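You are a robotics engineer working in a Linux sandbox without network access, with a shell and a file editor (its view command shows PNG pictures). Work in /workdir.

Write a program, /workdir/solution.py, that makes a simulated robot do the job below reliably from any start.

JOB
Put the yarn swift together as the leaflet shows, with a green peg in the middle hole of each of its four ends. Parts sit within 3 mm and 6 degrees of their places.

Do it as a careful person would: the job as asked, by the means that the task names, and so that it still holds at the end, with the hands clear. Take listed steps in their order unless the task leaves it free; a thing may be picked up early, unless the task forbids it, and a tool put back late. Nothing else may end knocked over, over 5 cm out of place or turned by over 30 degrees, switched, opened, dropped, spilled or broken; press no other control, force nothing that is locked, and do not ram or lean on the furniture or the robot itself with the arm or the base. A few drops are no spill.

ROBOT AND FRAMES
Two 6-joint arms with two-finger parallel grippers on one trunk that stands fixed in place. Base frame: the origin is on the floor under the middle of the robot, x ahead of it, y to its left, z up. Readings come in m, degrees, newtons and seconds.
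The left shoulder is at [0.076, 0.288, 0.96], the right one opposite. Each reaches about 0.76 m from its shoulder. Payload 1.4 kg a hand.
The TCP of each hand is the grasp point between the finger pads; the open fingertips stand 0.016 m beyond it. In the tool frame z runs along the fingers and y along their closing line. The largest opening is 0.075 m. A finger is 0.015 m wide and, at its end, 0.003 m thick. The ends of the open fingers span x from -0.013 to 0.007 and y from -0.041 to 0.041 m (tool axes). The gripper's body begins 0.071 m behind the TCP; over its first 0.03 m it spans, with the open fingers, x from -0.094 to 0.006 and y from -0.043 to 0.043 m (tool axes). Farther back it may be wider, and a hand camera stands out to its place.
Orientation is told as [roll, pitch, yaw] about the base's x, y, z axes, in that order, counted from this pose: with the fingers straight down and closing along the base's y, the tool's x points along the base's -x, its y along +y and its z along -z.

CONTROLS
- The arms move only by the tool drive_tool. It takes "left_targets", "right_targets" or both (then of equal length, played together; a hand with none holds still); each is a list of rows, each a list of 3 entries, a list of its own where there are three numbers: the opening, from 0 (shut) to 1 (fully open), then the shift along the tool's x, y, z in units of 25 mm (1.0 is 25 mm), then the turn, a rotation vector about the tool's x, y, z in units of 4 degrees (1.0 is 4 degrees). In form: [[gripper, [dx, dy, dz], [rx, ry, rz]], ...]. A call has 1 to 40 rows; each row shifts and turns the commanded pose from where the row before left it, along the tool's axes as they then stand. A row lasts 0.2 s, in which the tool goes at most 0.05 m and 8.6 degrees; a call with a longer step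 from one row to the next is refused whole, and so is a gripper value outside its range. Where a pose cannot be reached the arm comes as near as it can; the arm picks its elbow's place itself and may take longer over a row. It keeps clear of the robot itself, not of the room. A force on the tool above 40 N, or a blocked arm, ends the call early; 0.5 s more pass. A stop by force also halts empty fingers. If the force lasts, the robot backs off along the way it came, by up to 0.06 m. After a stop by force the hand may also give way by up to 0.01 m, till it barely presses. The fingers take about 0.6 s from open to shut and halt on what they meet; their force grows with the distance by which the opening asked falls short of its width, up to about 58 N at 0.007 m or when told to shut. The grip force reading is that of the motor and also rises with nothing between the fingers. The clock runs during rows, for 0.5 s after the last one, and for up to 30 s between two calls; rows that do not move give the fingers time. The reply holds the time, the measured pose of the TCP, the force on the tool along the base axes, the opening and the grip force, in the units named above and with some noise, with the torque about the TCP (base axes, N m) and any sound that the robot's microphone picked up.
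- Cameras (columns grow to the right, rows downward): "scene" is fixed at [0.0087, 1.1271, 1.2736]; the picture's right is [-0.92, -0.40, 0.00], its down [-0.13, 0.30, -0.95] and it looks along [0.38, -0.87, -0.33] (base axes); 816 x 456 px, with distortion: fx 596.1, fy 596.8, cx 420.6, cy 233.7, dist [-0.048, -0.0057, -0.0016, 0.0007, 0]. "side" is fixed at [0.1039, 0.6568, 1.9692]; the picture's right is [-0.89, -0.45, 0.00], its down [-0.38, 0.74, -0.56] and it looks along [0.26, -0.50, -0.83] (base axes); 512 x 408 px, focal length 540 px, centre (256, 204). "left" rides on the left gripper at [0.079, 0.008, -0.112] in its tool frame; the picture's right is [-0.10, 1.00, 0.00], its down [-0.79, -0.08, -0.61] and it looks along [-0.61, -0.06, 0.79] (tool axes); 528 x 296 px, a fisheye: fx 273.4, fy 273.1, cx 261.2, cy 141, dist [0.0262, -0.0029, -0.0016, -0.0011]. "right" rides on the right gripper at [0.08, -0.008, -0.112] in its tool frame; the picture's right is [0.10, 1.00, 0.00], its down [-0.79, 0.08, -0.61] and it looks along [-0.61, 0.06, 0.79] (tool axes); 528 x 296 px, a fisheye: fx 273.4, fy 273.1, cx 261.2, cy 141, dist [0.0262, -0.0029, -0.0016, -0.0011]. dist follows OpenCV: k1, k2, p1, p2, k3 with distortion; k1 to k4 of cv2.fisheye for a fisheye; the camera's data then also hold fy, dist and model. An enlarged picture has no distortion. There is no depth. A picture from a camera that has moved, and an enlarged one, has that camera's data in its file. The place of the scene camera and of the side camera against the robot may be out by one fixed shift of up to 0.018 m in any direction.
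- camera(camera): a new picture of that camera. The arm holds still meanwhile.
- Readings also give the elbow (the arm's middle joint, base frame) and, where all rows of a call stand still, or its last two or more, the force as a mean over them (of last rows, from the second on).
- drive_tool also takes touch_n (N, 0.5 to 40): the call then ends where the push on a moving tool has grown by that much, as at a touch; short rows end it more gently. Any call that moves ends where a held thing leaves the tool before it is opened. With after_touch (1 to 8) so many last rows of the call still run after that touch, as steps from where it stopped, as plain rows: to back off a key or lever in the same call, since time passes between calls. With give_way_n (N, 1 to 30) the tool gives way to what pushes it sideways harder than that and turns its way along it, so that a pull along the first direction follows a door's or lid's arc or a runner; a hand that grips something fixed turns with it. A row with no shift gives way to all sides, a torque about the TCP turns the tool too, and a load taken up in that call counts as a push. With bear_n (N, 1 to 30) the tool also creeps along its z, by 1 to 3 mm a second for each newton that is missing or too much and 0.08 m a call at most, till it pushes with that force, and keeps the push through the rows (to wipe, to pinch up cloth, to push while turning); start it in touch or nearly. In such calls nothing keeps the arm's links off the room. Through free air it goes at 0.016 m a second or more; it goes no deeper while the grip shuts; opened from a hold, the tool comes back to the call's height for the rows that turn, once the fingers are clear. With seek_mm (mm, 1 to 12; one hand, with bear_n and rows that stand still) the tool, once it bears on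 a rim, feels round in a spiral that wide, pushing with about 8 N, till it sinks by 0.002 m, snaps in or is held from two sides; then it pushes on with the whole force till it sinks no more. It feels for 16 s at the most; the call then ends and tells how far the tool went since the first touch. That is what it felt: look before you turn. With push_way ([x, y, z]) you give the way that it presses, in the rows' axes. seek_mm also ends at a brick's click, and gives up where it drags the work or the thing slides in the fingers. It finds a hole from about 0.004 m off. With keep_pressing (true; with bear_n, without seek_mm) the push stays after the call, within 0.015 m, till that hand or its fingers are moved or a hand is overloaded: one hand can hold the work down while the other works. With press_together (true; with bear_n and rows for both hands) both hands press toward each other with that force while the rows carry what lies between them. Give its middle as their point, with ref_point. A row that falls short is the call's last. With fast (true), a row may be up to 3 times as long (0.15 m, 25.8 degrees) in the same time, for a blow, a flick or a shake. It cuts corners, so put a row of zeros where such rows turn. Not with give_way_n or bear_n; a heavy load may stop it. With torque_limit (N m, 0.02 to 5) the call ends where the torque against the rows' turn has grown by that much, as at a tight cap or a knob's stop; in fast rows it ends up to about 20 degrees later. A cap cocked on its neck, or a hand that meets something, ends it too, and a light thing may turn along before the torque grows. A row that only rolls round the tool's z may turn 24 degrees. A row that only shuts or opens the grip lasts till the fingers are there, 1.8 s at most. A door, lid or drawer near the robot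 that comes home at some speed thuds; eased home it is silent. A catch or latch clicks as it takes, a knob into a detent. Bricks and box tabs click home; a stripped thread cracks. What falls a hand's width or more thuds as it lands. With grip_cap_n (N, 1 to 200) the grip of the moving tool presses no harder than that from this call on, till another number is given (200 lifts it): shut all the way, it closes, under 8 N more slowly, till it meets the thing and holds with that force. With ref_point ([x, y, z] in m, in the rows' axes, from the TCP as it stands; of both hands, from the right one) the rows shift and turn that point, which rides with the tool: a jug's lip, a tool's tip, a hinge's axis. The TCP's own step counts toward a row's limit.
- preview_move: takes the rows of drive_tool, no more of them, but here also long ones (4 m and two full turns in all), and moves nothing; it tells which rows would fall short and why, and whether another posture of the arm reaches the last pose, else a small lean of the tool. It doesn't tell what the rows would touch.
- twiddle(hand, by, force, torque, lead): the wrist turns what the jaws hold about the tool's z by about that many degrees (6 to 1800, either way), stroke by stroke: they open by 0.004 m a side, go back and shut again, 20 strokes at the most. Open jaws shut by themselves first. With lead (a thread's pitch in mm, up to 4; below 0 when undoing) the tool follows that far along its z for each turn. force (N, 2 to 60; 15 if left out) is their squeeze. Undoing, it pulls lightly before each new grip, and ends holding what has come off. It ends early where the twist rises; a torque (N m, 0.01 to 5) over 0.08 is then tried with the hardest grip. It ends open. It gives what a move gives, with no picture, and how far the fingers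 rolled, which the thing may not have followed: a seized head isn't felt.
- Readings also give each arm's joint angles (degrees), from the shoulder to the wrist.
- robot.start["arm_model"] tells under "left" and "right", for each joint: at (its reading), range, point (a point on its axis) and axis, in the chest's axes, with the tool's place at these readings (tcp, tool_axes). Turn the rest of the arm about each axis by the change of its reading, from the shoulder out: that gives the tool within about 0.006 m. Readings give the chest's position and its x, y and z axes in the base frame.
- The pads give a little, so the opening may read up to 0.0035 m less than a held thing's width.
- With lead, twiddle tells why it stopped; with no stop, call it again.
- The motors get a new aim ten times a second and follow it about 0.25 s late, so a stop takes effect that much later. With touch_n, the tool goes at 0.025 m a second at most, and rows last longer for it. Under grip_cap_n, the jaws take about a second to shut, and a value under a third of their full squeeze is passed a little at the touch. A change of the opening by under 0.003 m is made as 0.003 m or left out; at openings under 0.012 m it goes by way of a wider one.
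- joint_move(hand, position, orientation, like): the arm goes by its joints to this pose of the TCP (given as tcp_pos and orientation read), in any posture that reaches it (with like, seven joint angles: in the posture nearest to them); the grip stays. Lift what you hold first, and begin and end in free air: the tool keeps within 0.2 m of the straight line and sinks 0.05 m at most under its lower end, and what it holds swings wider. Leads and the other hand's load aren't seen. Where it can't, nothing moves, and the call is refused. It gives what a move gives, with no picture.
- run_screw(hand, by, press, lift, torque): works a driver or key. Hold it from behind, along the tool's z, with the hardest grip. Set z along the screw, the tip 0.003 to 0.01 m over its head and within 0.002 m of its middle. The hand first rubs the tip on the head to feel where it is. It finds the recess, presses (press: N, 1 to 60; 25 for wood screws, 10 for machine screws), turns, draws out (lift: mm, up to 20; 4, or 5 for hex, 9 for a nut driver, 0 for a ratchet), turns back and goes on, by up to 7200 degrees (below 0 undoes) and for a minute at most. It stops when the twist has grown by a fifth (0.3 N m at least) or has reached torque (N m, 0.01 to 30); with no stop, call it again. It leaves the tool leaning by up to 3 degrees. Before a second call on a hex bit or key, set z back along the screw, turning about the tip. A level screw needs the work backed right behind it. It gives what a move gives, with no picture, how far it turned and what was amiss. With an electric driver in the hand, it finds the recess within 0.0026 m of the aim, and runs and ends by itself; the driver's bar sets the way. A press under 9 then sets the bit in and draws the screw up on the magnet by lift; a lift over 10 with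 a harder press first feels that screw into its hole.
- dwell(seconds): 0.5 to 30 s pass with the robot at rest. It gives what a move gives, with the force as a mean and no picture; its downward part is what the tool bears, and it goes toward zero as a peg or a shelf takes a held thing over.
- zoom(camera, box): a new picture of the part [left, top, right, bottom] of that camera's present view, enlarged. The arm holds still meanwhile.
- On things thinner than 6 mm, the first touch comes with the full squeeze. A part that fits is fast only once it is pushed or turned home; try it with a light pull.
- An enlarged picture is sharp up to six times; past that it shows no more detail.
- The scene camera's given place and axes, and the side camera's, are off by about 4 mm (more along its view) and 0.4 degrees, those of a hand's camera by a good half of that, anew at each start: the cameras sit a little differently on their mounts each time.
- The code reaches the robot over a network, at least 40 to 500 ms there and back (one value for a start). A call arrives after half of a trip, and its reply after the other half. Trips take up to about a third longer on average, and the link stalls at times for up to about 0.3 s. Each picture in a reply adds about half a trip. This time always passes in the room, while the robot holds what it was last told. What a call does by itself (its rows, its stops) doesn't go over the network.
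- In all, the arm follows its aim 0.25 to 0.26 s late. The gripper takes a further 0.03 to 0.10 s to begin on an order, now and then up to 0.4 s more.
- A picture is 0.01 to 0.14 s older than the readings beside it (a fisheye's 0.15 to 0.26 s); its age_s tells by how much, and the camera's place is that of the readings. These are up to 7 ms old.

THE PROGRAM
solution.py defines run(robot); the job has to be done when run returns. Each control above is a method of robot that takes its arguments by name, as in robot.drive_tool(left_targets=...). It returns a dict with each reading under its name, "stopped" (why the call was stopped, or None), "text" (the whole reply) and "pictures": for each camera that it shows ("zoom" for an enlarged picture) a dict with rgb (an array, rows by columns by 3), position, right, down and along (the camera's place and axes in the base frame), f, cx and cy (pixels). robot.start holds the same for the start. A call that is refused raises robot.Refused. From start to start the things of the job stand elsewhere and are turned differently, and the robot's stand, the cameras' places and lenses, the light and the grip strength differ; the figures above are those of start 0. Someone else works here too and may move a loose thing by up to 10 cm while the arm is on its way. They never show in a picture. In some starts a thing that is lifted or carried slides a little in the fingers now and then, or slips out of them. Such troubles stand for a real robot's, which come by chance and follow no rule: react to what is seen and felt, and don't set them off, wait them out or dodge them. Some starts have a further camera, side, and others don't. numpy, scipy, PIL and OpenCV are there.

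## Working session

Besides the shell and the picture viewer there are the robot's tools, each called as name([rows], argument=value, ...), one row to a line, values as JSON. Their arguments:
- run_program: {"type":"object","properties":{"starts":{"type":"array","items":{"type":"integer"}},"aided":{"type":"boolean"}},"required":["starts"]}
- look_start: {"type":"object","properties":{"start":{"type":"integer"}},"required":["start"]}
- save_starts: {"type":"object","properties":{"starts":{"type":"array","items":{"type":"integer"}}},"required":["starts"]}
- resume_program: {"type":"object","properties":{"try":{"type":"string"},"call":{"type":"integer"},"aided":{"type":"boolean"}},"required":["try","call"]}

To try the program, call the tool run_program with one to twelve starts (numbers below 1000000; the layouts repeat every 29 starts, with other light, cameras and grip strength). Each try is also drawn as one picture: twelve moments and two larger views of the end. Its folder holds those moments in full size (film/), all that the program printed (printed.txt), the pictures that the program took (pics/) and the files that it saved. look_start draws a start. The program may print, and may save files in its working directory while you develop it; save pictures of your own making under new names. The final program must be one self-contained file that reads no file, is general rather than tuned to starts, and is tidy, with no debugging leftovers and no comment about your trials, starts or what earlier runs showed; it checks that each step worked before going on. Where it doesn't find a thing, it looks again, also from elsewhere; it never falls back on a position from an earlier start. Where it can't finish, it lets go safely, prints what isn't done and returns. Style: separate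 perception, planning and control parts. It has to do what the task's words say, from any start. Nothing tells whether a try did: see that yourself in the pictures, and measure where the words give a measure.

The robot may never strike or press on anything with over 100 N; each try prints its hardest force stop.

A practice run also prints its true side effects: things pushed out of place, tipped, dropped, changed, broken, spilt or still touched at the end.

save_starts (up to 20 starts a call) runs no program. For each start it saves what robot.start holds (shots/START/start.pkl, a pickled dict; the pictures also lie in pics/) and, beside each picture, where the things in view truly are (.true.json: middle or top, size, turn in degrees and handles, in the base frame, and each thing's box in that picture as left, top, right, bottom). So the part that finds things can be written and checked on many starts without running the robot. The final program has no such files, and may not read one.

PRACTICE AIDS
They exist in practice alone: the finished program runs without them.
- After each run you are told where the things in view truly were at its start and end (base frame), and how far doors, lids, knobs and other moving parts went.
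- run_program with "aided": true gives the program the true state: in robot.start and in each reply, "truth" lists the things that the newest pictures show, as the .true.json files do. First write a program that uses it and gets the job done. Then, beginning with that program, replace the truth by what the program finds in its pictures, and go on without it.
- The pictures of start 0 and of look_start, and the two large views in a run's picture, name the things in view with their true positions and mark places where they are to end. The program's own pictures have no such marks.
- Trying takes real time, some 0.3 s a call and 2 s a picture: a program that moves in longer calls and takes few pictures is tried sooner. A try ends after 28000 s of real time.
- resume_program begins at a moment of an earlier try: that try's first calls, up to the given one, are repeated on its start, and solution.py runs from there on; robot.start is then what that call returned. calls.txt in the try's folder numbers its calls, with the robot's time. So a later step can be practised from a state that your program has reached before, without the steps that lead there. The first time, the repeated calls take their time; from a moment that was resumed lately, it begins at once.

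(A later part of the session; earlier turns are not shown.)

```bash
cd /workdir/dev; python3 rat.py 9 222 385 | cut -c1-170 | awk '$2=="z" || 1' | grep -v "^[0-9]* z  *b[^h]*$" | head -150
```

```text
222 d  327.6 b422,16 a0/-75/0 a0/16/0 p113/-59/1
223 z        b422,16 a0/-75/0 a0/16/0 p113/-59/1   h114.2 m[-2.9 -2.9] l1.2 t0.0 above114.4
224 d  331.3 b422,16 a0/-75/0 a0/16/0 p39/-58/1
225 z        b422,16 a0/-75/0 a0/16/0 p39/-58/1   h39.7 m[0.4 0.9] l0.8 t0.0 above40.4
226 d  333.0 b422,16 a0/-75/0 a0/16/0 p23/-58/0
227 z        b422,16 a0/-75/0 a0/16/0 p23/-58/0   h22.8 m[0.1 0.6] l0.5 t0.0 above23.4
228 d  334.6 b422,16 a0/-75/1 a0/16/0 p15/-58/0
229 z        b422,16 a0/-75/1 a0/16/0 p15/-58/0 dive [0.0  h15.9 m[0.4 0.1] l0.7 t0.0 above15.5
230 d  336.1 b422,16 a0/-75/0 a0/15/0 p13/-59/0
231 z        b422,16 a0/-75/0 a0/15/0 p13/-59/0   h13.1 m[0.2 -0.0] l0.3 t0.0 above13.7
232 d  337.8 b422,16 a0/-75/0 a0/15/0 p11/-59/0
233 z        b422,16 a0/-75/0 a0/15/0 p11/-59/0   h11.1 m[0.3 0.0] l0.3 t0.0 above11.5
234 z        b422,16 a0/-75/0 a0/15/0 p11/-59/0 ease_in  h11.0 m[0.3 0.1] l0.2 t0.0 above11.4
235 d  340.0 b422,16 a0/-75/0 a0/15/0 p1/-59/0
236 z        b422,16 a0/-75/0 a0/15/0 p1/-59/0   h1.3 m[-1.3 -0.1] l0.4 t0.0 above1.6
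237 d  342.2 b422,16 a0/-75/0 a0/15/0 p0/-59/0
238 d  344.7 b422,16 a0/-75/0 a0/15/0 p0/-59/0
239 z        b422,16 a0/-75/0 a0/15/0 p0/-59/0 let_go jaw 40 ->  h-0.3 m[0.8 0.2] l0.5 t0.0
240 d  347.0 b422,16 a0/-75/0 a0/15/0 p0/-59/0
241 d  351.8 b422,16 a0/-75/0 a0/15/0 p0/-59/0
242 z        b422,16 a0/-75/0 a0/15/0 p0/-59/0 STEP fourth peg TAKE fourth peg jaw 40 -> 
243 d  354.2 b422,16 a0/-75/0 a0/15/0 p0/-59/0
245 d  357.1 b422,16 a0/-75/0 a0/15/0 p0/-59/0
247 d  359.2 b422,16 a0/-75/0 a0/15/0 p0/-59/0
248 d  361.2 b422,16 a0/-75/0 a0/15/0 p0/-59/0
249 z        b422,16 a0/-75/0 a0/15/0 p0/-59/0 jaw 0 ->  h12.5 m[-118.2 -233.0] l0.4 t0.0 above11.1
250 d  367.4 b422,16 a0/-75/0 a0/15/0 p114/-75/0 p0/-59/0
251 z        b422,16 a0/-75/0 a0/15/0 p114/-75/0 p0/-59/0   h115.9 m[-4.6 -0.1] l0.4 t0.0 above115.6
252 d  369.9 b422,16 a0/-75/0 a0/15/0 p43/-74/1 p0/-59/0
253 z        b422,16 a0/-75/0 a0/15/0 p43/-74/1 p0/-59/0   h44.0 m[1.3 1.2] l0.6 t0.0 above44.6
254 d  371.6 b422,16 a0/-75/0 a0/15/0 p20/-75/1 p0/-59/0
255 z        b422,16 a0/-75/0 a0/15/0 p20/-75/1 p0/-59/0   h20.0 m[-1.9 0.3] l0.8 t0.0 above20.5
256 d  373.0 b422,16 a0/-75/0 a0/15/0 p21/-75/1 p0/-59/0
257 z        b422,16 a0/-75/0 a0/15/0 p21/-75/1 p0/-59/0   h21.3 m[0.8 -0.0] l0.3 t0.0 above21.7
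258 d  374.6 b422,16 a0/-75/0 a0/16/1 p16/-74/2 p0/-59/0
259 z        b422,16 a0/-75/0 a0/16/1 p16/-74/2 p0/-59/0 dive [0.0  h17.1 m[1.4 0.5] l0.9 t0.0 above16.5
260 d  376.1 b422,16 a0/-75/0 a1/16/2 p14/-74/2 p0/-59/0
261 z        b422,16 a0/-75/0 a1/16/2 p14/-74/2 p0/-59/0   h17.2 m[1.1 0.5] l1.9 t0.0 above15.0
262 d  377.8 b422,16 a0/-75/0 a0/16/0 p18/-74/1 p0/-59/0
263 z        b422,16 a0/-75/0 a0/16/0 p18/-74/1 p0/-59/0   h18.3 m[1.9 0.2] l0.2 t0.0 above18.8
264 d  379.3 b422,16 a0/-75/0 a0/16/0 p19/-74/1 p0/-59/0
265 z        b422,16 a0/-75/0 a0/16/0 p19/-74/1 p0/-59/0   h18.7 m[-2.1 -0.3] l0.7 t0.0 above19.3
266 d  380.7 b422,16 a0/-75/0 a0/16/0 p22/-74/1 p0/-59/0
267 z        b422,16 a0/-75/0 a0/16/0 p22/-74/1 p0/-59/0   h22.2 m[-0.2 -0.5] l0.3 t0.0 above22.7
268 d  382.3 b422,16 a0/-75/0 a0/16/0 p17/-74/2 p0/-59/0
269 z        b422,16 a0/-75/0 a0/16/0 p17/-74/2 p0/-59/0 dive [-0.4  h17.0 m[-0.3 -0.3] l0.3 t0.0 above17.5
270 d  383.8 b422,16 a0/-75/0 a0/15/0 p16/-74/2 p0/-59/0
271 z        b422,16 a0/-75/0 a0/15/0 p16/-74/2 p0/-59/0   h15.7 m[-0.1 -0.3] l0.5 t0.0 above16.3
272 d  385.2 b422,16 a0/-75/0 a0/15/0 p16/-74/1 p0/-59/0
273 z        b422,16 a0/-75/0 a0/15/0 p16/-74/1 p0/-59/0   h15.9 m[-1.0 -0.1] l0.6 t0.0 above16.1
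274 d  386.8 b422,16 a0/-75/0 a0/15/0 p18/-74/2 p0/-59/0
275 d  390.4 b422,16 a0/-75/0 a0/15/0 p16/-74/2 p0/-59/0
276 z        b422,16 a0/-75/0 a0/15/0 p16/-74/2 p0/-59/0 stir 2.5  h17.0 m[1.6 0.1] l0.8 t0.0 above16.8
277 d  392.1 b422,16 a0/-75/0 a0/15/0 p25/-74/1 p0/-59/0
278 z        b422,16 a0/-75/0 a0/15/0 p25/-74/1 p0/-59/0   h24.7 m[1.5 0.1] l0.1 t0.0 above25.2
279 d  393.6 b422,16 a0/-75/0 a0/15/0 p25/-74/1 p0/-59/0
280 z        b422,16 a0/-75/0 a0/15/0 p25/-74/1 p0/-59/0   h24.7 m[-0.0 0.0] l0.2 t0.0 above25.0
281 d  395.1 b422,16 a0/-75/0 a0/15/0 p24/-75/1 p0/-59/0
282 z        b422,16 a0/-75/0 a0/15/0 p24/-75/1 p0/-59/0   h24.2 m[0.8 -0.9] l0.3 t0.0 above24.5
283 d  396.7 b422,16 a0/-75/0 a0/15/0 p23/-75/1 p0/-59/0
284 z        b422,16 a0/-75/0 a0/15/0 p23/-75/1 p0/-59/0   h23.5 m[-0.9 -1.2] l0.2 t0.0 above23.8
285 d  398.2 b422,16 a0/-75/0 a0/15/0 p21/-74/1 p0/-59/0
286 z        b422,16 a0/-75/0 a0/15/0 p21/-74/1 p0/-59/0   h21.1 m[-0.8 -0.9] l0.3 t0.0 above21.4
287 d  399.7 b422,16 a0/-75/0 a0/15/1 p15/-74/2 p0/-59/0
288 z        b422,16 a0/-75/0 a0/15/1 p15/-74/2 p0/-59/0 dive [-0.8  h16.4 m[-0.1 -1.0] l1.3 t0.0 above15.1
289 d  401.2 b422,16 a0/-75/0 a0/15/0 p9/-74/1 p0/-59/0
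290 z        b422,16 a0/-75/0 a0/15/0 p9/-74/1 p0/-59/0   h9.2 m[-0.8 -0.1] l0.4 t0.0 above9.6
291 z        b422,16 a0/-75/0 a0/15/0 p9/-74/1 p0/-59/0 ease_in  h9.2 m[-0.7 -0.1] l0.4 t0.0 above9.6
292 d  403.4 b422,16 a0/-75/0 a0/15/0 p2/-74/0 p0/-59/0
293 z        b422,16 a0/-75/0 a0/15/0 p2/-74/0 p0/-59/0   h1.6 m[0.0 0.1] l0.5 t0.0 above2.0
294 d  404.8 b422,16 a0/-75/0 a0/15/1 p-1/-75/1 p0/-59/0
295 z        b422,16 a0/-75/0 a0/15/1 p-1/-75/1 p0/-59/0   h-0.0 m[0.5 -0.0] l0.9 t0.0 above-0.9
296 d  406.3 b422,16 a0/-75/0 a0/15/0 p1/-75/1 p0/-59/0
297 z        b422,16 a0/-75/0 a0/15/0 p1/-75/1 p0/-59/0   h0.3 m[-1.2 0.1] l1.0 t0.0 above0.9
298 d  408.3 b422,16 a0/-75/0 a0/15/0 p0/-75/0 p0/-59/0
299 d  410.8 b422,16 a0/-75/0 a0/15/0 p0/-75/0 p0/-59/0
300 z        b422,16 a0/-75/0 a0/15/0 p0/-75/0 p0/-59/0 let_go jaw 40 ->  h-0.5 m[1.2 0.3] l0.4 t0.0
301 d  412.8 b422,16 a0/-75/0 a0/15/0 p0/-75/0 p0/-59/0
302 d  417.0 b422,16 a0/-75/0 a0/15/0 p0/-75/0 p0/-59/0
304 d  419.3 b422,16 a0/-75/0 a0/15/0 p0/-75/0 p0/-59/0
306 d  422.1 b422,16 a0/-75/0 a0/15/0 p0/-75/0 p0/-59/0
308 d  424.1 b422,16 a0/-75/0 a0/15/0 p0/-75/0 p0/-59/0
309 d  426.1 b422,16 a0/-75/0 a0/15/0 p0/-75/0 p0/-59/0
310 z        b422,16 a0/-75/0 a0/15/0 p0/-75/0 p0/-59/0 jaw 0 ->  h10.4 m[150.2 -305.9] l0.5 t0.0 above10.6
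311 d  431.4 b422,16 a0/-75/0 a0/15/0 p117/-43/2 p0/-75/0 p0/-59/0
312 z        b422,16 a0/-75/0 a0/15/0 p117/-43/2 p0/-75/0 p0/-59/0   h116.4 m[-0.9 -0.5] l1.7 t0.0 above116.5
313 d  434.3 b422,16 a0/-75/0 a0/15/0 p43/-43/1 p0/-75/0 p0/-59/0
314 z        b422,16 a0/-75/0 a0/15/0 p43/-43/1 p0/-75/0 p0/-59/0   h42.4 m[2.1 0.2] l0.2 t0.0 above42.6
315 d  436.4 b422,16 a0/-75/0 a0/15/0 p24/-43/0 p0/-75/0 p0/-59/0
316 z        b422,16 a0/-75/0 a0/15/0 p24/-43/0 p0/-75/0 p0/-59/0   h23.4 m[-0.9 2.6] l0.4 t0.0 above23.7
317 d  438.3 b422,16 a0/-75/0 a0/15/0 p21/-43/0 p0/-75/0 p0/-59/0
318 z        b422,16 a0/-75/0 a0/15/0 p21/-43/0 p0/-75/0 p0/-59/0   h20.9 m[0.5 1.3] l0.4 t0.0 above21.2
319 d  440.2 b422,16 a0/-75/0 a0/15/0 p19/-43/0 p0/-75/0 p0/-59/0
320 z        b422,16 a0/-75/0 a0/15/0 p19/-43/0 p0/-75/0 p0/-59/0   h19.2 m[0.5 -0.9] l0.6 t0.0 above19.5
321 d  442.0 b422,16 a0/-75/0 a0/15/0 p20/-43/0 p0/-75/0 p0/-59/0
322 z        b422,16 a0/-75/0 a0/15/0 p20/-43/0 p0/-75/0 p0/-59/0   h20.0 m[-1.5 -1.0] l0.4 t0.0 above20.4
323 d  443.8 b422,16 a0/-75/0 a0/15/0 p22/-43/0 p0/-75/0 p0/-59/0
324 z        b422,16 a0/-75/0 a0/15/0 p22/-43/0 p0/-75/0 p0/-59/0   h22.0 m[0.7 -1.2] l0.3 t0.0 above22.4
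325 d  445.6 b422,16 a0/-75/0 a0/15/0 p21/-43/0 p0/-75/0 p0/-59/0
326 z        b422,16 a0/-75/0 a0/15/0 p21/-43/0 p0/-75/0 p0/-59/0   h21.2 m[-0.2 1.2] l0.3 t0.0 above21.6
327 d  447.4 b422,16 a0/-75/0 a0/15/0 p17/-43/0 p1/-75/0 p0/-59/0
328 z        b422,16 a0/-75/0 a0/15/0 p17/-43/0 p1/-75/0 p0/-59/0 dive [0.0  h17.0 m[2.6 1.4] l0.5 t0.0 above16.9
329 d  449.4 b422,16 a0/-75/0 a0/15/0 p24/-43/0 p0/-75/0 p0/-59/0
330 z        b422,16 a0/-75/0 a0/15/0 p24/-43/0 p0/-75/0 p0/-59/0   h24.2 m[1.7 1.2] l0.4 t0.0 above24.5
331 d  451.1 b422,16 a0/-75/0 a0/15/0 p21/-43/0 p0/-75/0 p0/-59/0
332 z        b422,16 a0/-75/0 a0/15/0 p21/-43/0 p0/-75/0 p0/-59/0   h21.1 m[0.4 1.1] l0.5 t0.0 above21.5
333 d  452.9 b422,16 a0/-75/0 a0/15/0 p21/-43/0 p0/-75/0 p0/-59/0
334 z        b422,16 a0/-75/0 a0/15/0 p21/-43/0 p0/-75/0 p0/-59/0   h21.1 m[0.4 0.6] l0.4 t0.0 above21.5
335 d  454.8 b422,16 a0/-75/0 a0/15/0 p19/-43/0 p0/-75/0 p0/-59/0
336 z        b422,16 a0/-75/0 a0/15/0 p19/-43/0 p0/-75/0 p0/-59/0 dive [0.0  h18.4 m[1.7 0.5] l0.6 t0.0 above18.7
337 d  456.6 b420,15 a0/-73/0 a0/17/1 p12/-40/4 p2/-85/3 p0/-63/2
338 z        b420,15 a0/-75/1 a1/16/2 p12/-39/3 p1/-86/5 p-2/-63/1   h14.3 m[0.0 0.2] l4.2 t0.0 above12.8 hand[-4.5 -0.1 0.7][0.
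339 d  459.0 b423,5 a0/-80/0 a0/11/0 p2/-36/2 p-74/130/90
340 z        b423,5 a0/-80/0 a0/11/0 p2/-36/2 p-74/130/90   h2.6 m[0.0 -0.2] l1.5 t0.0 above2.8 hand[-3.9 -0.2 0.6][-0.
341 z        b423,5 a0/-80/0 a0/11/0 p2/-36/2 p-74/130/90 ease_in  h2.6 m[-0.1 -0.1] l1.5 t0.0 above2.9 hand[-4.1 -0.2 0.7][-0
342 d  461.9 b423,5 a0/-78/0 a0/13/0 p2/-36/1 p-74/130/90
343 z        b423,5 a0/-78/0 a0/13/0 p2/-36/1 p-74/130/90   h2.2 m[-0.1 -0.1] l1.3 t0.0 above2.6 hand[-4.1 -0.2 0.7][-0
344 d  464.0 b423,5 a0/-76/0 a0/15/0 p0/-37/0 p-74/130/90
345 z        b423,5 a0/-76/0 a0/15/0 p0/-37/0 p-74/130/90   h0.5 m[-0.3 -0.1] l0.4 t0.0 above0.8 hand[-4.1 -0.2 0.9][-0
346 d  466.7 b423,5 a0/-76/0 a0/15/0 p0/-37/0 p-74/130/90
347 d  469.1 b423,5 a0/-76/0 a0/15/0 p0/-37/0 p-74/130/90
348 z        b423,5 a0/-76/0 a0/15/0 p0/-37/0 p-74/130/90 let_go jaw 40 ->  h0.5 m[2.3 0.2] l2.1 t0.0
349 d  471.6 b423,5 a0/-76/0 a0/15/0 p0/-37/0 p-74/130/90
350 d  475.3 b423,5 a0/-76/0 a0/15/0 p0/-37/0 p-74/130/90
352 d  477.6 b423,5 a0/-76/0 a0/15/0 p0/-37/0 p-74/130/90
354 d  480.4 b423,5 a0/-76/0 a0/15/0 p0/-37/0 p-74/130/90
356 d  481.8 b423,5 a0/-76/0 a0/15/0 p0/-37/0 p-74/130/90
358 d  484.0 b423,5 a0/-76/0 a0/15/0 p0/-37/0 p-74/130/90
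359 d  486.1 b423,5 a0/-76/0 a0/15/0 p0/-37/0 p-74/130/90
360 z        b423,5 a0/-76/0 a0/15/0 p0/-37/0 p-74/130/90 jaw 0 ->  h11.9 m[-59.3 -221.9] l1.0 t0.0 above12.4
361 d  490.7 b423,5 a0/-76/0 a0/15/0 p0/-37/0 p116/-53/1 p-74/130/90
362 z        b423,5 a0/-76/0 a0/15/0 p0/-37/0 p116/-53/1 p-74/130/90   h115.2 m[1.1 -0.6] l0.3 t0.0 above115.4
363 d  493.7 b423,5 a0/-76/0 a0/15/0 p0/-37/0 p44/-53/1 p-74/130/90
364 z        b423,5 a0/-76/0 a0/15/0 p0/-37/0 p44/-53/1 p-74/130/90   h43.8 m[1.6 0.5] l0.5 t0.0 above43.6
365 d  495.7 b423,5 a0/-76/0 a0/15/0 p0/-37/0 p24/-53/0 p-74/130/90
366 z        b423,5 a0/-76/0 a0/15/0 p0/-37/0 p24/-53/0 p-74/130/90   h23.9 m[-0.2 0.5] l0.4 t0.0 above23.7
367 d  497.6 b423,5 a0/-76/1 a0/15/1 p0/-37/1 p15/-53/0 p-74/130/90
368 z        b423,5 a0/-76/1 a0/15/1 p0/-37/1 p15/-53/0 p-74/130/90 dive [0.0  h16.0 m[1.0 0.4] l1.0 t0.0 above14.2
369 d  499.6 b421,4 a0/-74/0 a0/16/0 p1/-41/3 p10/-53/1 p-74/130/90
370 z        b421,4 a0/-74/0 a0/17/0 p1/-40/2 p10/-53/1 p-74/130/90   h10.1 m[0.0 0.2] l0.9 t0.0 above9.8
371 z        b418,3 a0/-72/0 a0/18/1 p2/-60/0 p10/-52/1 p-74/130/90 ease_in  h10.1 m[0.2 0.3] l1.1 t0.0 above9.9 spin1.7
372 d  503.0 b419,3 a0/-72/0 a1/17/4 p0/-16/5 p2/-48/1 p-74/130/90
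373 z        b420,3 a0/-73/0 a1/17/2 p2/-16/5 p2/-48/1 p-74/130/90   h1.5 m[-0.1 0.2] l0.7 t0.0 above1.2 spin3.0
374 d  505.0 b425,5 a0/-78/0 a1/12/2 p-3/0/2 p0/-49/1 p-74/130/90
375 z        b425,4 a0/-78/0 a0/13/0 p1/2/2 p0/-49/1 p-74/130/90   h0.5 m[-0.3 -0.1] l1.0 t0.0 above-0.5 spin-3.1
376 d  507.2 b432,5 a0/-78/0 a1/13/2 p-2/-47/5 p1/-50/1 p-74/130/90
377 z        b434,6 a0/-80/0 a0/11/2 p1/-45/5 p1/-50/1 p-74/130/90   h-4.8 m[0.9 -0.2] l1.8 t0.0 above-5.9 hand[3.3 -0.4 -5.4][-
378 d  509.5 b435,8 a0/-78/0 a2/12/2 p-2/-22/2 p8/-50/1 p-74/130/90
379 z        b435,7 a0/-78/0 a0/11/0 p1/-22/3 p8/-50/1 p-74/130/90   h2.2 m[5.4 0.2] l3.3 t0.0 above2.0 hand[7.3 -0.1 -4.3][-0.2
380 d  511.8 b432,7 a0/-74/0 a1/15/2 p-2/-41/4 p7/-49/2 p-74/130/90
```

```bash
cd /workdir/dev; f() { python3 rat.py $1 $2 $3 | awk '$2=="z"' | grep -E " h-?[0-9]" | awk '{ok=0; for(i=1;i<=NF;i++) if($i ~ /^h-?[0-9]/ && substr($i,2)+0<19.5) ok=1; if(ok) print}' | grep -v "jaw 0" | sed 's/ t0.0//; s/hand.*//; s/  */ /g' | cut -c1-130; }; echo 1; f 1 478 700; echo 6; f 6 183 400; echo 12; f 12 162 400
```

```text
1
478 z b392,11 a0/-74/0 a0/16/0 let_go jaw 52 -> h0.4 m[-0.3 0.1] l0.1 t0.3
495 z b392,11 a0/-74/0 a0/16/0 p18/-65/1 h18.2 m[-1.9 2.5] l0.7 above19.5
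501 z b392,11 a0/-74/0 a0/15/0 p13/-66/0 dive [0.0 h13.1 m[-0.3 0.0] l0.3 above14.0 spin-1.1
503 z b392,11 a0/-75/0 a0/15/0 p12/-66/0 h11.9 m[0.3 0.1] l0.4 above12.5 spin-1.3
505 z b392,11 a0/-75/0 a0/15/0 p12/-66/0 h11.8 m[0.3 0.1] l0.4 above12.4 spin-1.4
508 z b392,11 a0/-76/0 a0/15/0 p7/-67/0 stir 2.5 h7.6 m[-0.5 -0.1] l0.4 above8.3 spin-2.5
509 z b392,11 a0/-76/0 a0/15/0 p7/-67/0 ease_in h7.5 m[-0.4 -0.1] l0.4 above8.2 spin-2.5
511 z b392,11 a0/-76/0 a0/15/0 p5/-68/0 h4.8 m[-0.1 -0.3] l0.1 above5.3 spin-2.5
513 z b392,11 a0/-76/0 a0/15/0 p0/-67/0 h0.2 m[-0.0 -0.2] l0.2 above0.3 spin-3.1
515 z b392,11 a0/-76/1 a0/15/1 p-1/-65/1 h0.2 m[-0.3 -0.0] l0.4 above-0.9 spin-2.4
517 z b392,11 a0/-73/1 a0/16/1 p-2/-65/1 h0.3 m[-0.3 -0.0] l0.6 above-1.1
519 z b392,11 a0/-73/1 a0/16/1 p-1/-65/1 h0.2 m[-0.3 0.1] l0.4 above-0.7
522 z b391,18 a0/-81/0 a0/9/0 p0/-23/0 let_go jaw 40 -> h2.4 m[-1.2 -0.1] l0.6 spin-7.3
542 z b391,18 a0/-81/0 a0/9/0 p19/-70/1 p0/-23/0 h19.3 m[-0.8 0.3] l0.6 above19.6 spin-7.4
544 z b391,18 a0/-81/0 a0/9/0 p12/-69/0 p0/-23/0 dive [0.0 h12.7 m[0.1 0.0] l0.3 above12.9 spin-7.4
546 z b391,18 a0/-81/0 a0/9/0 p9/-69/0 p0/-23/0 h9.7 m[0.1 0.1] l0.2 above10.0 spin-7.5
547 z b391,18 a0/-81/0 a0/9/0 p9/-69/0 p0/-23/0 ease_in h9.8 m[0.1 0.1] l0.2 above10.1 spin-7.5
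549 z b391,18 a0/-81/0 a0/9/0 p3/-69/0 p0/-23/0 h3.2 m[0.2 0.2] l0.4 above3.4 spin-7.4
551 z b391,18 a0/-77/0 a0/14/0 p0/-63/1 p0/-19/0 h0.3 m[0.0 0.1] l0.3 above-0.0 spin-2.4
553 z b391,18 a0/-74/0 a0/17/0 p0/-62/1 p0/-16/0 h0.3 m[-0.1 0.2] l0.3 above0.1
556 z b391,18 a0/-74/0 a0/17/0 p0/-62/0 p0/-15/0 let_go jaw 40 -> h0.7 m[-0.1 0.1] l0.4
580 z b391,18 a0/-74/0 a0/17/1 p15/-33/0 p2/-62/1 p0/-15/0 dive [0.0 h17.5 m[2.4 -0.9] l0.7 above16.3
588 z b391,18 a0/-74/0 a0/17/0 p15/-33/0 p0/-61/0 p0/-15/0 dive [0.0 h15.6 m[-0.3 -0.2] l0.5 above16.0
590 z b391,18 a0/-74/0 a0/17/0 p13/-33/0 p0/-61/0 p0/-15/0 h13.5 m[-0.0 -0.1] l0.4 above14.1
592 z b391,18 a0/-74/0 a0/17/0 p12/-33/0 p0/-61/0 p0/-15/0 h12.0 m[0.1 0.0] l0.3 above12.4
594 z b391,18 a0/-74/0 a0/17/0 p9/-33/0 p0/-61/0 p0/-15/0 h9.7 m[0.1 0.0] l0.2 above10.2
595 z b391,18 a0/-74/0 a0/17/0 p9/-33/0 p0/-61/0 p0/-15/0 ease_in h9.7 m[0.1 0.0] l0.3 above10.2
597 z b391,18 a0/-74/0 a0/17/0 p2/-32/0 p0/-61/0 p0/-15/0 h2.1 m[0.0 0.0] l0.2 above2.7
599 z b391,18 a0/-74/0 a1/17/1 p-2/-33/0 p3/-62/1 p0/-15/0 h0.4 m[-0.2 0.3] l1.0 above-1.4
601 z b391,18 a0/-74/0 a0/17/0 p0/-33/0 p0/-62/0 p0/-15/0 h0.2 m[0.1 0.1] l0.2 above0.5
604 z b391,18 a0/-74/0 a0/16/0 p0/-33/0 p0/-62/0 p0/-15/0 let_go jaw 40 -> h0.6 m[2.0 0.3] l1.4
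636 z b391,18 a0/-73/1 a0/17/1 p0/-33/1 p15/-46/0 p0/-62/1 p2/-15/1 dive [0.0 h17.2 m[1.6 0.1] l0.9 above15.5
638 z b391,18 a1/-73/3 a1/17/3 p1/-33/3 p13/-46/1 p0/-62/3 p7/-15/3 h17.1 m[1.6 0.1] l2.5 above12.2
640 z b391,18 a0/-74/0 a0/17/0 p0/-33/0 p20/-46/1 p0/-62/0 p0/-15/0 h19.4 m[-0.4 -0.6] l0.8 above20.1
642 z b391,18 a0/-74/0 a0/17/0 p0/-33/0 p19/-46/1 p0/-62/0 p0/-15/0 dive [-0.4 h19.2 m[1.7 -2.4] l0.9 above18.9
652 z b391,18 a0/-73/1 a0/17/1 p0/-33/1 p15/-46/0 p0/-62/1 p2/-15/1 dive [-0.4 h16.2 m[-0.4 0.3] l0.9 above14.4
654 z b391,19 a0/-74/1 a1/16/2 p5/-40/5 p13/-46/1 p-3/-63/3 p2/-18/2 h11.8 m[-0.0 -0.2] l1.2 above12.6
656 z b388,17 a1/-71/0 a2/19/5 p-7/-59/8 p10/-47/1 p-64/-158/97 p1/-15/1 h9.5 m[-0.3 -0.2] l0.3 above9.2 spin2.3
657 z b389,17 a0/-71/1 a0/19/2 p-2/-60/1 p10/-47/1 p-74/24/90 p0/-15/0 ease_in h9.7 m[-0.0 -0.1] l1.2 above9.4 spin3.5
659 z b388,16 a0/-70/0 a0/21/0 p0/-71/0 p2/-45/1 p-74/24/90 p0/-13/0 h1.7 m[-0.4 0.1] l0.5 above1.6 spin4.3
661 z b388,16 a0/-72/0 a0/19/0 p0/-73/0 p-1/-48/0 p-74/24/90 p1/-15/0 h0.3 m[-0.4 0.0] l0.6 above-0.4 spin2.5
663 z b388,16 a0/-74/0 a0/17/0 p0/-75/0 p0/-48/1 p-74/24/90 p0/-17/0 h0.3 m[-0.5 0.0] l0.5 above-0.1
666 z b388,16 a0/-74/0 a0/17/0 p0/-75/0 p0/-48/0 p-74/24/90 p0/-17/0 let_go jaw 40 -> h1.4 m[-0.7 -0.2] l0.4
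668 z b388,16 a0/-74/0 a0/17/0 p0/-75/0 p0/-48/0 p-74/24/90 p0/-17/0 h-0.2 m[-0.3 -1.5] l0.8
671 z b388,16 a0/-74/0 a0/17/0 p0/-75/0 p0/-48/0 p-74/24/90 p0/-17/0 h-0.3 m[-0.1 -0.9] l0.8
672 z b388,16 a0/-74/0 a0/17/0 p0/-75/0 p0/-48/0 p-74/24/90 p0/-17/0 h-0.0 m[-0.6 -0.6] l1.2 SWIFT[0.388 0.012]y-74
674 z b388,16 a0/-74/0 a0/17/0 p0/-75/0 p0/-48/0 p-74/24/90 p0/-17/0 h-0.6 m[-6.0 0.2] l0.4
675 z b388,16 a0/-74/0 a0/17/0 p0/-75/0 p0/-48/0 p-74/24/90 p0/-17/0 h-0.6 m[-0.1 1.4] l0.4 SWIFT[0.388 0.006]y-74
677 z b388,16 a0/-74/0 a0/17/0 p0/-75/0 p0/-48/0 p-74/24/90 p0/-17/0 h0.3 m[0.4 1.9] l1.5
678 z b388,16 a0/-74/0 a0/17/0 p0/-75/0 p0/-48/0 p-74/24/90 p0/-17/0 h0.3 m[-0.5 0.1] l1.0 SWIFT[0.388 0.014]y-74
682 z b388,16 a0/-74/0 a0/17/0 p0/-75/0 p0/-48/0 p-74/24/90 p0/-17/0 h1.0 m[-0.5 0.1] l0.3
685 z b388,16 a0/-74/0 a0/17/0 p0/-75/0 p0/-48/0 p-74/24/90 p0/-17/0 h1.2 m[-0.6 0.2] l0.4
6
183 z b400,62 a0/1/0 a0/-89/0 let_go jaw 52 -> h0.1 m[-0.0 0.0] l0.2
203 z b400,62 a0/1/0 a0/-89/1 p15/-23/1 dive [0.0 h15.6 m[0.7 -0.6] l1.0 above14.1
205 z b400,62 a0/2/0 a2/-88/4 p11/-23/1 h15.9 m[0.3 -0.2] l3.0 above10.2
208 z b400,63 a0/3/0 a1/-86/1 p3/-22/4 stir 2.5 h4.1 m[1.3 -0.4] l2.1 above2.7 spin2.2
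209 z b400,63 a0/3/0 a1/-86/1 p3/-22/4 ease_in h4.1 m[1.4 -0.4] l2.2 above2.7 spin2.3
211 z b400,63 a0/3/0 a0/-87/0 p3/-20/1 h2.2 m[1.5 -0.1] l0.5 above2.7 spin1.1
213 z b400,63 a0/3/0 a0/-87/0 p1/-23/0 h0.6 m[1.5 -0.1] l0.3 above1.0 spin1.1
216 z b400,63 a0/3/0 a0/-87/0 p0/-23/0 let_go jaw 40 -> h-0.0 m[0.5 0.0] l0.1 spin1.5
244 z b400,63 a0/3/0 a0/-87/0 p17/-35/2 p0/-23/0 dive [0.0 h13.4 m[0.3 -0.3] l0.9 above12.8 
246 z b400,63 a1/2/2 a0/-89/2 p15/-36/2 p0/-24/2 h12.6 m[3.3 -0.2] l0.8 above11.1 
248 z b400,63 a1/1/4 a1/-89/4 p12/-37/3 p1/-24/4 h13.0 m[3.7 -0.0] l2.2 above9.0 
251 z b400,63 a1/1/3 a1/-89/3 p13/-37/3 p0/-24/3 stir 2.5 h14.2 m[-1.9 -1.0] l2.9 above8.6 
254 z b400,63 a1/0/4 a1/-90/4 p12/-38/2 p0/-26/4 stir 4.0 h14.0 m[-1.9 -0.8] l1.2 above8.1 
256 z b400,63 a0/0/0 a0/-90/0 p18/-38/2 p0/-25/0 h13.8 m[-1.9 -1.0] l2.9 above14.4 
260 z b400,63 a0/0/0 a0/-90/0 p20/-39/3 p0/-25/0 dive [0.0 h16.6 m[0.6 -0.1] l0.3 above17.0 
262 z b400,63 a0/0/0 a0/-90/0 p19/-39/3 p0/-25/0 h15.1 m[0.1 -0.2] l0.7 above15.6 
264 z b400,63 a0/0/1 a0/-90/1 p15/-39/4 p0/-25/1 h13.7 m[-0.5 -0.1] l1.6 above11.9 
266 z b400,63 a0/-1/0 a0/-90/0 p17/-39/3 p0/-25/0 h13.3 m[2.3 -1.2] l0.3 above13.6 
268 z b400,63 a0/0/0 a0/-90/0 p16/-39/5 p0/-25/0 h13.0 m[2.3 -1.4] l1.4 above12.7 
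270 z b400,63 a0/0/0 a0/-90/0 p16/-39/5 p0/-25/0 h13.1 m[2.1 -1.4] l1.3 above12.7 
273 z b400,63 a0/2/0 a0/-89/0 p16/-39/5 p0/-24/0 stir 2.5 h13.4 m[-0.7 -0.5] l1.6 above13.0 
276 z b400,63 a0/2/0 a0/-88/0 p18/-37/4 p0/-23/0 stir 4.0 h13.5 m[-3.1 2.8] l0.6 above13.7 
286 z b400,63 a0/2/0 a0/-88/0 p19/-36/3 p0/-23/0 dive [0.0 h14.7 m[-1.6 0.2] l0.7 above14.9 
288 z b400,63 a0/2/1 a0/-88/0 p16/-36/3 p0/-23/0 h13.4 m[-0.1 -1.0] l0.4 above12.7 
290 z b400,63 a1/2/2 a0/-88/2 p15/-36/3 p0/-24/2 h13.8 m[-0.4 -1.0] l0.9 above11.0 
293 z b398,60 a0/6/0 a0/-84/0 p7/-36/1 p0/-97/0 stir 2.5 h2.9 m[2.4 -0.2] l2.7 above3.4 
294 z b398,60 a0/6/0 a0/-84/0 p7/-36/1 p0/-97/0 ease_in h3.1 m[2.2 -0.2] l2.9 above3.5 
296 z b398,60 a0/4/1 a0/-85/1 p6/-36/3 p0/-98/1 h0.7 m[2.4 -0.1] l1.6 above2.6 
298 z b398,60 a0/3/1 a0/-87/1 p7/-36/4 p0/-101/1 h0.7 m[2.3 -0.2] l1.5 above3.5 
301 z b402,61 a0/2/0 a0/-88/0 p0/-57/0 p-74/-175/90 let_go jaw 40 -> h0.7 m[-0.5 -0.0] l0.4
318 z b402,61 a0/2/0 a0/-88/0 p18/-40/1 p0/-57/0 p-74/-175/90 h18.2 m[-1.4 -1.0] l0.5 above18.8
326 z b402,61 a0/2/0 a0/-88/0 p18/-42/0 p0/-57/0 p-74/-175/90 dive [0.0 h18.3 m[2.2 0.3] l0.5 above18.5
344 z b402,61 a0/2/0 a0/-88/0 p16/-44/0 p0/-58/0 p-74/-175/90 dive [0.0 h16.4 m[0.5 -0.2] l0.5 above16.4
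346 z b402,60 a0/0/1 a0/-90/0 p15/-44/1 p-26/-89/106 p-74/-175/90 h13.3 m[-0.1 -0.1] l2.4 above14.6
348 z b402,60 a0/1/0 a0/-90/0 p12/-45/1 p-74/-175/90 h12.2 m[-0.3 -0.2] l0.8 above12.1 spin-1.6
350 z b402,60 a0/1/0 a0/-90/0 p5/-45/0 p-74/-175/90 h5.7 m[-0.5 0.0] l0.1 above5.7 spin-1.2
351 z b402,60 a0/1/0 a0/-90/0 p5/-45/0 p-74/-175/90 ease_in h5.7 m[-0.5 0.0] l0.1 above5.7 spin-1.3
353 z b402,60 a0/1/0 a0/-90/0 p5/-45/0 p-74/-175/90 h5.4 m[-0.1 -0.1] l0.2 above5.4 spin-1.6
355 z b402,60 a0/0/0 a0/-90/0 p1/-46/0 p-74/-175/90 h1.2 m[-0.2 -0.1] l0.3 above1.2 spin-1.9
357 z b402,60 a1/0/2 a0/-90/2 p-2/-44/0 p-74/-175/90 h0.4 m[-0.5 0.1] l1.5 above-2.0 spin-1.5
359 z b402,60 a0/1/0 a0/-89/0 p-1/-44/0 p-74/-175/90 h0.3 m[-0.3 -0.2] l0.3 above-0.4 spin-1.0
362 z b402,60 a0/1/0 a0/-89/0 p0/-44/0 p-74/-175/90 let_go jaw 40 -> h0.8 m[-0.6 -0.3] l0.4
384 z b402,60 a0/1/0 a0/-89/1 p0/-44/0 p15/-62/0 p-74/-175/90 dive [0.0 h16.1 m[-0.5 -0.4] l0.8 above15.2 spin-1.0
386 z b402,60 a0/1/0 a0/-89/0 p0/-44/0 p12/-62/0 p-74/-175/90 h11.9 m[-0.2 0.2] l0.2 above12.0
388 z b402,60 a0/1/0 a0/-88/0 p0/-44/0 p9/-62/0 p-74/-175/90 h8.8 m[-0.0 -0.2] l0.0 above9.2
389 z b402,60 a0/1/0 a0/-88/0 p0/-44/0 p9/-62/0 p-74/-175/90 ease_in h8.8 m[-0.0 -0.3] l0.1 above9.1
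391 z b402,60 a0/1/0 a0/-88/0 p0/-44/0 p2/-61/0 p-74/-175/90 h1.9 m[-0.1 0.2] l0.2 above2.1
393 z b402,60 a0/1/0 a0/-88/1 p0/-44/0 p-2/-61/0 p-74/-175/90 h0.4 m[-0.5 -0.1] l1.2 above-1.2
395 z b402,60 a0/1/0 a0/-88/1 p0/-44/0 p-1/-61/0 p-74/-175/90 h0.4 m[-0.5 -0.0] l1.1 above-1.1
397 z b402,60 a0/2/0 a0/-88/1 p0/-44/0 p-2/-61/0 p-74/-175/90 h0.4 m[-0.5 -0.0] l1.0 above-1.1
399 z b402,60 a0/2/0 a0/-88/0 p0/-43/0 p0/-61/0 p-74/-175/90 h0.2 m[-0.3 0.3] l0.2 above0.3
12
162 z b437,38 a0/10/0 a0/-80/0 let_go jaw 52 -> h-0.0 m[0.2 0.3] l0.1 t0.1
179 z b437,38 a0/10/0 a0/-80/0 p21/-1/3 h19.1 m[-2.2 1.4] l0.8 above19.8 
183 z b437,38 a0/10/0 a0/-80/0 p20/-1/3 h18.0 m[-0.6 2.1] l0.7 above18.5 
185 z b437,38 a0/10/0 a0/-80/0 p21/-1/2 h18.8 m[-0.2 0.7] l0.3 above19.7 
187 z b437,38 a0/10/0 a0/-80/0 p21/-1/2 dive [0.0 h18.6 m[0.6 -0.8] l0.5 above19.0 
189 z b437,38 a0/10/0 a0/-80/0 p16/-1/2 h14.9 m[1.2 -1.3] l0.7 above14.4 
191 z b437,38 a0/10/0 a1/-80/2 p14/-1/2 h15.4 m[0.5 -1.9] l2.5 above11.9 
194 z b437,38 a0/12/0 a0/-78/1 p5/-1/5 stir 2.5 h4.2 m[2.9 0.1] l1.6 above3.8 
195 z b437,38 a0/12/0 a0/-78/1 p5/-1/5 ease_in h4.2 m[2.9 0.0] l1.6 above3.8 
197 z b437,38 a0/13/0 a0/-76/0 p1/1/3 h-0.3 m[2.8 0.0] l0.8 above0.2 
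199 z b437,38 a0/13/0 a0/-76/0 p2/0/3 h0.2 m[3.2 0.1] l0.2 above0.9 
201 z b437,38 a0/13/0 a0/-78/0 p4/-1/3 h1.8 m[3.0 0.0] l0.1 above2.7 
203 z b437,38 a0/12/0 a0/-79/0 p3/-1/2 h0.8 m[3.2 -0.0] l0.3 above1.2 
206 z b437,38 a0/12/0 a0/-79/0 p0/0/0 let_go jaw 40 -> h1.7 m[-0.9 -0.3] l0.9 spin1.1
226 z b437,38 a0/12/0 a0/-79/0 p19/19/1 p0/0/0 h18.9 m[0.2 0.1] l0.4 above18.8 spin1.9
228 z b437,38 a0/12/0 a0/-79/0 p16/19/1 p0/0/0 dive [0.0 h16.4 m[0.3 0.1] l0.4 above16.2 spin1.9
230 z b437,38 a0/13/0 a0/-78/0 p15/19/2 p0/0/0 h16.2 m[0.1 0.1] l0.9 above15.1 spin2.1
233 z b436,45 a0/9/0 a1/-80/2 p9/19/1 p1/21/3 stir 2.5 h9.4 m[-0.5 -0.1] l0.4 above9.2
234 z b435,46 a0/9/0 a0/-81/0 p9/19/1 p1/22/2 ease_in h9.4 m[-0.3 -0.2] l0.3 above9.1
236 z b435,45 a0/8/0 a0/-82/0 p4/16/0 p0/17/0 h3.6 m[0.0 -0.3] l0.4 above3.5 spin-2.2
238 z b435,45 a0/10/0 a0/-81/0 p3/17/1 p0/18/0 h2.4 m[-0.0 0.1] l0.3 above2.6
240 z b435,45 a0/10/0 a0/-81/0 p0/17/1 p0/18/0 h-0.1 m[0.6 0.1] l0.7 above-0.4
243 z b435,45 a0/10/0 a0/-81/0 p0/17/0 p0/18/0 let_go jaw 40 -> h-0.2 m[1.2 0.4] l0.6
271 z b435,45 a0/10/0 a0/-81/0 p18/-31/0 p0/17/0 p0/18/0 h18.4 m[-0.6 1.3] l0.1 above18.7
277 z b435,45 a0/10/0 a0/-81/0 p19/-31/1 p0/17/0 p0/18/0 dive [0.0 h18.8 m[4.1 -1.6] l1.0 above19.0
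285 z b435,45 a0/10/0 a0/-81/0 p18/-31/0 p0/17/0 p0/18/0 dive [0.0 h18.6 m[2.0 -0.4] l0.7 above18.9
303 z b435,45 a0/10/1 a0/-80/1 p16/-31/0 p2/17/1 p0/18/1 dive [0.0 h17.1 m[2.1 -0.4] l0.6 above16.3
305 z b435,45 a0/10/0 a0/-80/0 p19/-31/1 p0/17/0 p0/18/0 h18.9 m[-0.9 0.1] l0.3 above19.4
319 z b435,45 a0/10/0 a0/-80/0 p16/-30/0 p1/17/0 p0/18/0 dive [-0.1 h17.1 m[2.4 0.1] l0.2 above16.7
331 z b435,45 a0/10/0 a0/-80/0 p15/-30/0 p0/17/0 p0/18/0 dive [-0.1 h15.5 m[-0.0 -0.0] l0.2 above15.9
333 z b435,45 a0/10/0 a0/-80/0 p13/-30/0 p0/17/0 p0/18/0 h13.6 m[-0.0 -0.1] l0.1 above14.0
335 z b435,45 a0/10/0 a0/-80/0 p11/-30/0 p0/17/0 p0/18/0 h11.5 m[-0.4 0.0] l0.2 above11.9
337 z b435,45 a0/10/0 a0/-80/0 p9/-30/0 p0/17/0 p0/18/0 h9.7 m[0.0 -0.1] l0.1 above10.0
338 z b435,45 a0/10/0 a0/-80/0 p9/-30/0 p0/17/0 p0/18/0 ease_in h9.6 m[0.0 -0.1] l0.1 above9.9
340 z b435,45 a0/10/0 a0/-80/0 p2/-31/0 p0/17/0 p0/18/0 h-3.9 m[0.2 0.1] l0.2 above-3.7
342 z b435,45 a0/10/0 a0/-80/0 p2/-31/0 p0/17/0 p0/18/0 h-4.1 m[-4.0 -0.3] l2.7 above-3.8 
344 z b435,45 a0/9/0 a0/-80/0 p4/-31/2 p0/16/0 p0/18/0 h-1.7 m[2.1 0.2] l3.5 above-1.5
346 z b435,45 a0/10/0 a0/-80/0 p10/-31/1 p0/17/0 p0/18/0 h4.4 m[5.7 0.3] l3.8 above4.6 
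348 z b435,45 a0/11/0 a0/-80/0 p7/-31/3 p0/17/0 p0/19/0 h1.3 m[5.4 0.5] l1.3 above1.5 
351 z b435,45 a0/11/0 a0/-80/0 p0/-25/0 p0/17/0 p0/19/0 let_go jaw 40 -> h-0.1 m[0.9 0.1] l0.7
371 z b436,48 a2/11/1 a3/-78/1 p2/-23/2 p13/-51/2 p3/48/2 p4/46/1 dive [0.0 h9.3 m[0.0 0.1] l1.7 above12.4
372 z b434,46 a0/11/1 a1/-78/2 p-1/-22/1 p13/-52/2 p1/23/2 p-1/45/1 ease_in h9.9 m[-0.2 -0.1] l0.9 above12.2
374 z b433,47 a1/12/2 a1/-78/2 p6/-20/2 p6/-52/0 p-1/112/5 p0/46/1 h3.2 m[-0.1 -0.1] l0.5 above5.3 spin2.6
376 z b435,48 a2/8/5 a4/-82/3 p2/-48/7 p0/-51/1 p2/42/7 p10/20/3 h1.4 m[0.1 -0.3] l1.7 above-2.4
378 z b437,46 a1/5/1 a1/-85/1 p-67/153/99 p2/-52/2 p4/61/2 p3/27/2 h-3.1 m[4.0 0.2] l2.6 above-2.5 spin-3.7
380 z b428,44 a2/12/3 a4/-79/2 p-74/13/90 p7/-48/1 p-2/45/6 p4/22/5 h2.5 m[4.6 0.1] l1.7 above2.3 
382 z b420,43 a1/16/1 a1/-74/1 p-74/13/90 p7/-53/0 p-1/23/2 p3/72/3 h1.6 m[3.8 0.2] l4.2 above3.1 
384 z b415,41 a0/11/1 a1/-80/1 p-74/13/90 p3/-55/1 p0/44/3 p1/22/4 h-0.6 m[5.5 0.1] l2.8 above-3.3 
386 z b406,36 a0/13/0 a0/-76/0 p-74/13/90 p6/-55/2 p0/24/1 p-66/145/78 h1.5 m[4.3 0.4] l2.5 above1.5 
```

```bash
cd /workdir/dev; cat resume.py; cat p_release.py; cat p_noise.py; cat ../build.sh; grep -n "nudge err" ../runs/027_start10/trace.txt | sed -n '60,100p'
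```

```text
"""resume.py RUNFOLDER CALL : builds solution.py so that it goes on from the state after that call of the run (a step's start, or the call before a look)"""
import sys, pickle, base64, subprocess
L=pickle.load(open(f'/workdir/runs/{sys.argv[1]}/rec.pkl','rb'))['looks']; n=int(sys.argv[2])
subprocess.run('/workdir/build.sh')
open('/workdir/solution.py','a').write('_RESUME = %r\n'%base64.b64encode(L[-n] if -n in L else L[n+1]).decode())
import numpy as np
def show(tag,r):
    T=[t for t in r.get('truth') or [] if np.hypot(t['centre'][0]-0.458,t['centre'][1]+0.03)<0.15]
    print(tag,' | '.join('%s y%.0f t%.0f'%([round(1000*c) for c in t['centre']],t['yaw'],t['tilt']) for t in T if t['name'][-3:] in('ase','peg') or t['name'][-3:]=='arm' and t['tilt']>90),r['right_gripper_width'],round(r['right_tcp_pos'][2]*1000,1),file=F,flush=True)
F=open('log.txt','w')
def run(robot):
    c,s=np.cos(np.radians(28)),np.sin(np.radians(28))
    up=np.array([s,0,-c])/25
    def go(tag,g,*dz,**o): show(tag,robot.drive_tool(right_targets=[[g,(up*d).tolist(),[0,0,0]] for d in dz],**o))
    def wait(n=4):
        for k in range(n): show('  wait',robot.dwell(seconds=0.5))
    go('raise',0,7,0)
    go('open',40/75,0)
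    wait()
    go('shut',0,0); go('push',0,-7,0); go('open',40/75,0); wait()
    go('shut',0,0); go('raise',0,8,0); go('open',40/75,0); wait()
    go('shut',0,0,grip_cap_n=6); go('push',0,-7,0); go('open',40/75,0); wait()
    go('shut',0,0); go('raise',0,8,0); go('open',40/75,0); wait()
    for k in range(5): go('rise',40/75,18,0)
    for k in range(6): show('  wait',robot.dwell(seconds=3))
import pickle
def run(robot):
    log=[]
    class R:
        start=robot.start
        def drive_tool(s,**k):
            s.last=robot.drive_tool(**k); return s.last
    r=R()
    side="left"; h=Hand(r,side); home=level(0.45,-0.0,0.90,-40)@pointing(15)
    h.move(raised(h.pose,0.05),home)
    def row(d,R0): return [h.order,(R0.T@np.array(d)/0.025).tolist(),[0,0,0]]
    def go(tag,steps,**o):
        R0=h.aim[:3,:3]
        rep=r.drive_tool(left_targets=[row(d,R0) for d in steps],**o); h._note(rep)
        h.aim=shift(*np.sum(steps,axis=0))@h.aim
        log.append((tag,h.aim.copy(),h.read.copy(),rep["stopped"],rep["time_s"],rep["left_force"]))
    Z=(0,0,0)
    for tag,dz,n,rows,o in (("0.2",0.0002,20,1,{}),("0.7",0.0007,15,1,{}),("2",0.002,12,1,{}),("6",0.006,8,1,{}),("6x3",0.002,8,3,{}),("6x12",0.0005,8,12,{}),("6touch",0.006,8,1,dict(touch_n=30))):
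        for rep in range(2):
            for way in (1,-1):
                go("turn",[(0,0,way*0.006),Z])
                for k in range(n): go(tag+("u" if way>0 else "d"),[(0,0,way*dz)]*rows+[Z],**o)
    way=(h.aim[:3,:3].T@np.array([0,0,-1.0])).tolist()
    for rep in range(3):
        h.aim=h.read; h.move(raised(home,0.07))
        for k in range(8):
            if h.read[2,3]<0.86: break
            go("bear",[Z],bear_n=1,push_way=way)
            if k<2: print(r.last["text"][-400:])
    pickle.dump(log,open("log.pkl","wb"))
#!/bin/sh
# build.sh [final]
cd /workdir; cat src/[a-z]_*.py > solution.py
[ "$1" = final ] || cat dev/z_debug.py >> solution.py
python3 -c "import ast;ast.parse(open('/workdir/solution.py').read())"
230:     nudge err[0.2 -1.0 -1.6] lag[2.4 -0.6 -1.9] F[0 -1 0] w14.5
234:     nudge err[0.1 0.0 1.8] lag[2.3 0.2 -0.0] F[0 -1 0] w14.5
236:     nudge err[-0.5 -0.0 0.6] lag[2.2 0.5 -1.7] F[0 -0 1] w14.5
245:     nudge err[0.7 -0.8 2.4] lag[1.5 -1.5 -0.4] F[-0 1 -1] w39.6
247:     nudge err[0.3 -0.8 -0.5] lag[1.2 -0.4 -2.7] F[-0 -0 1] w39.6
249:     nudge err[-0.8 0.3 -3.0] lag[0.9 0.4 -1.8] F[4 -2 -1] w39.6
251:     nudge err[-0.4 -0.5 -0.2] lag[1.7 0.4 1.6] F[1 -0 -0] w39.6
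256:     nudge err[-0.3 0.1 2.2] lag[1.8 0.5 -0.6] F[-2 -2 -0] w15.0
258:     nudge err[0.4 1.9 -0.8] lag[2.3 0.5 -2.8] F[0 1 -0] w15.0
260:     nudge err[-0.3 -0.3 -0.4] lag[2.0 -1.0 -1.8] F[0 0 0] w15.0
263:     nudge err[0.1 0.3 2.4] lag[2.2 -0.6 -1.4] F[0 -1 -0] w15.0
265:     nudge err[0.2 0.3 2.0] lag[2.2 -0.6 -1.4] F[-1 1 0] w15.0
267:     nudge err[-0.2 0.3 1.4] lag[2.2 -0.6 -1.4] F[0 1 1] w15.0
271:     nudge err[-0.4 1.1 -0.1] lag[2.4 -0.6 -2.6] F[3 2 0] w15.0
289:     nudge err[1.0 -0.5 -0.0] lag[1.7 -1.6 -2.3] F[0 1 1] w39.8
291:     nudge err[0.4 -1.0 0.5] lag[0.6 -1.0 -2.2] F[0 0 0] w39.8
296:     nudge err[1.2 0.9 2.8] lag[2.0 0.1 -0.5] F[1 1 -0] w14.7
298:     nudge err[-0.2 -0.2 0.1] lag[0.9 -0.7 -2.8] F[-0 -0 1] w14.7
300:     nudge err[-0.5 0.5 -1.9] lag[1.3 -0.2 -2.8] F[-1 1 -0] w14.5
302:     nudge err[-0.4 0.1 -1.1] lag[1.9 -0.3 -0.6] F[1 1 0] w14.5
304:     nudge err[-0.3 -0.4 -0.2] lag[2.3 -0.4 0.8] F[2 3 -2] w14.5
307:     nudge err[1.5 0.8 3.7] lag[2.4 -0.3 1.2] F[1 1 0] w14.5
309:     nudge err[-0.9 -0.3 -0.5] lag[2.4 -0.3 1.2] F[-1 -0 -1] w14.5
311:     nudge err[1.7 0.4 3.2] lag[3.4 -0.1 2.0] F[-0 0 0] w14.5
313:     nudge err[0.1 0.4 0.5] lag[1.8 -0.4 -1.1] F[-1 -0 -0] w14.5
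316:     nudge err[0.2 -0.7 1.4] lag[1.6 -0.5 -1.5] F[0 0 0] w14.5
318:     nudge err[0.1 0.3 -0.8] lag[1.6 -0.5 -1.5] F[1 -1 0] w14.7
322:     nudge err[0.8 -1.3 0.9] lag[1.8 -0.5 -0.4] F[-0 0 0] w15.0
324:     nudge err[0.4 1.5 -0.2] lag[1.0 0.6 -1.2] F[1 -1 2] w14.7
```

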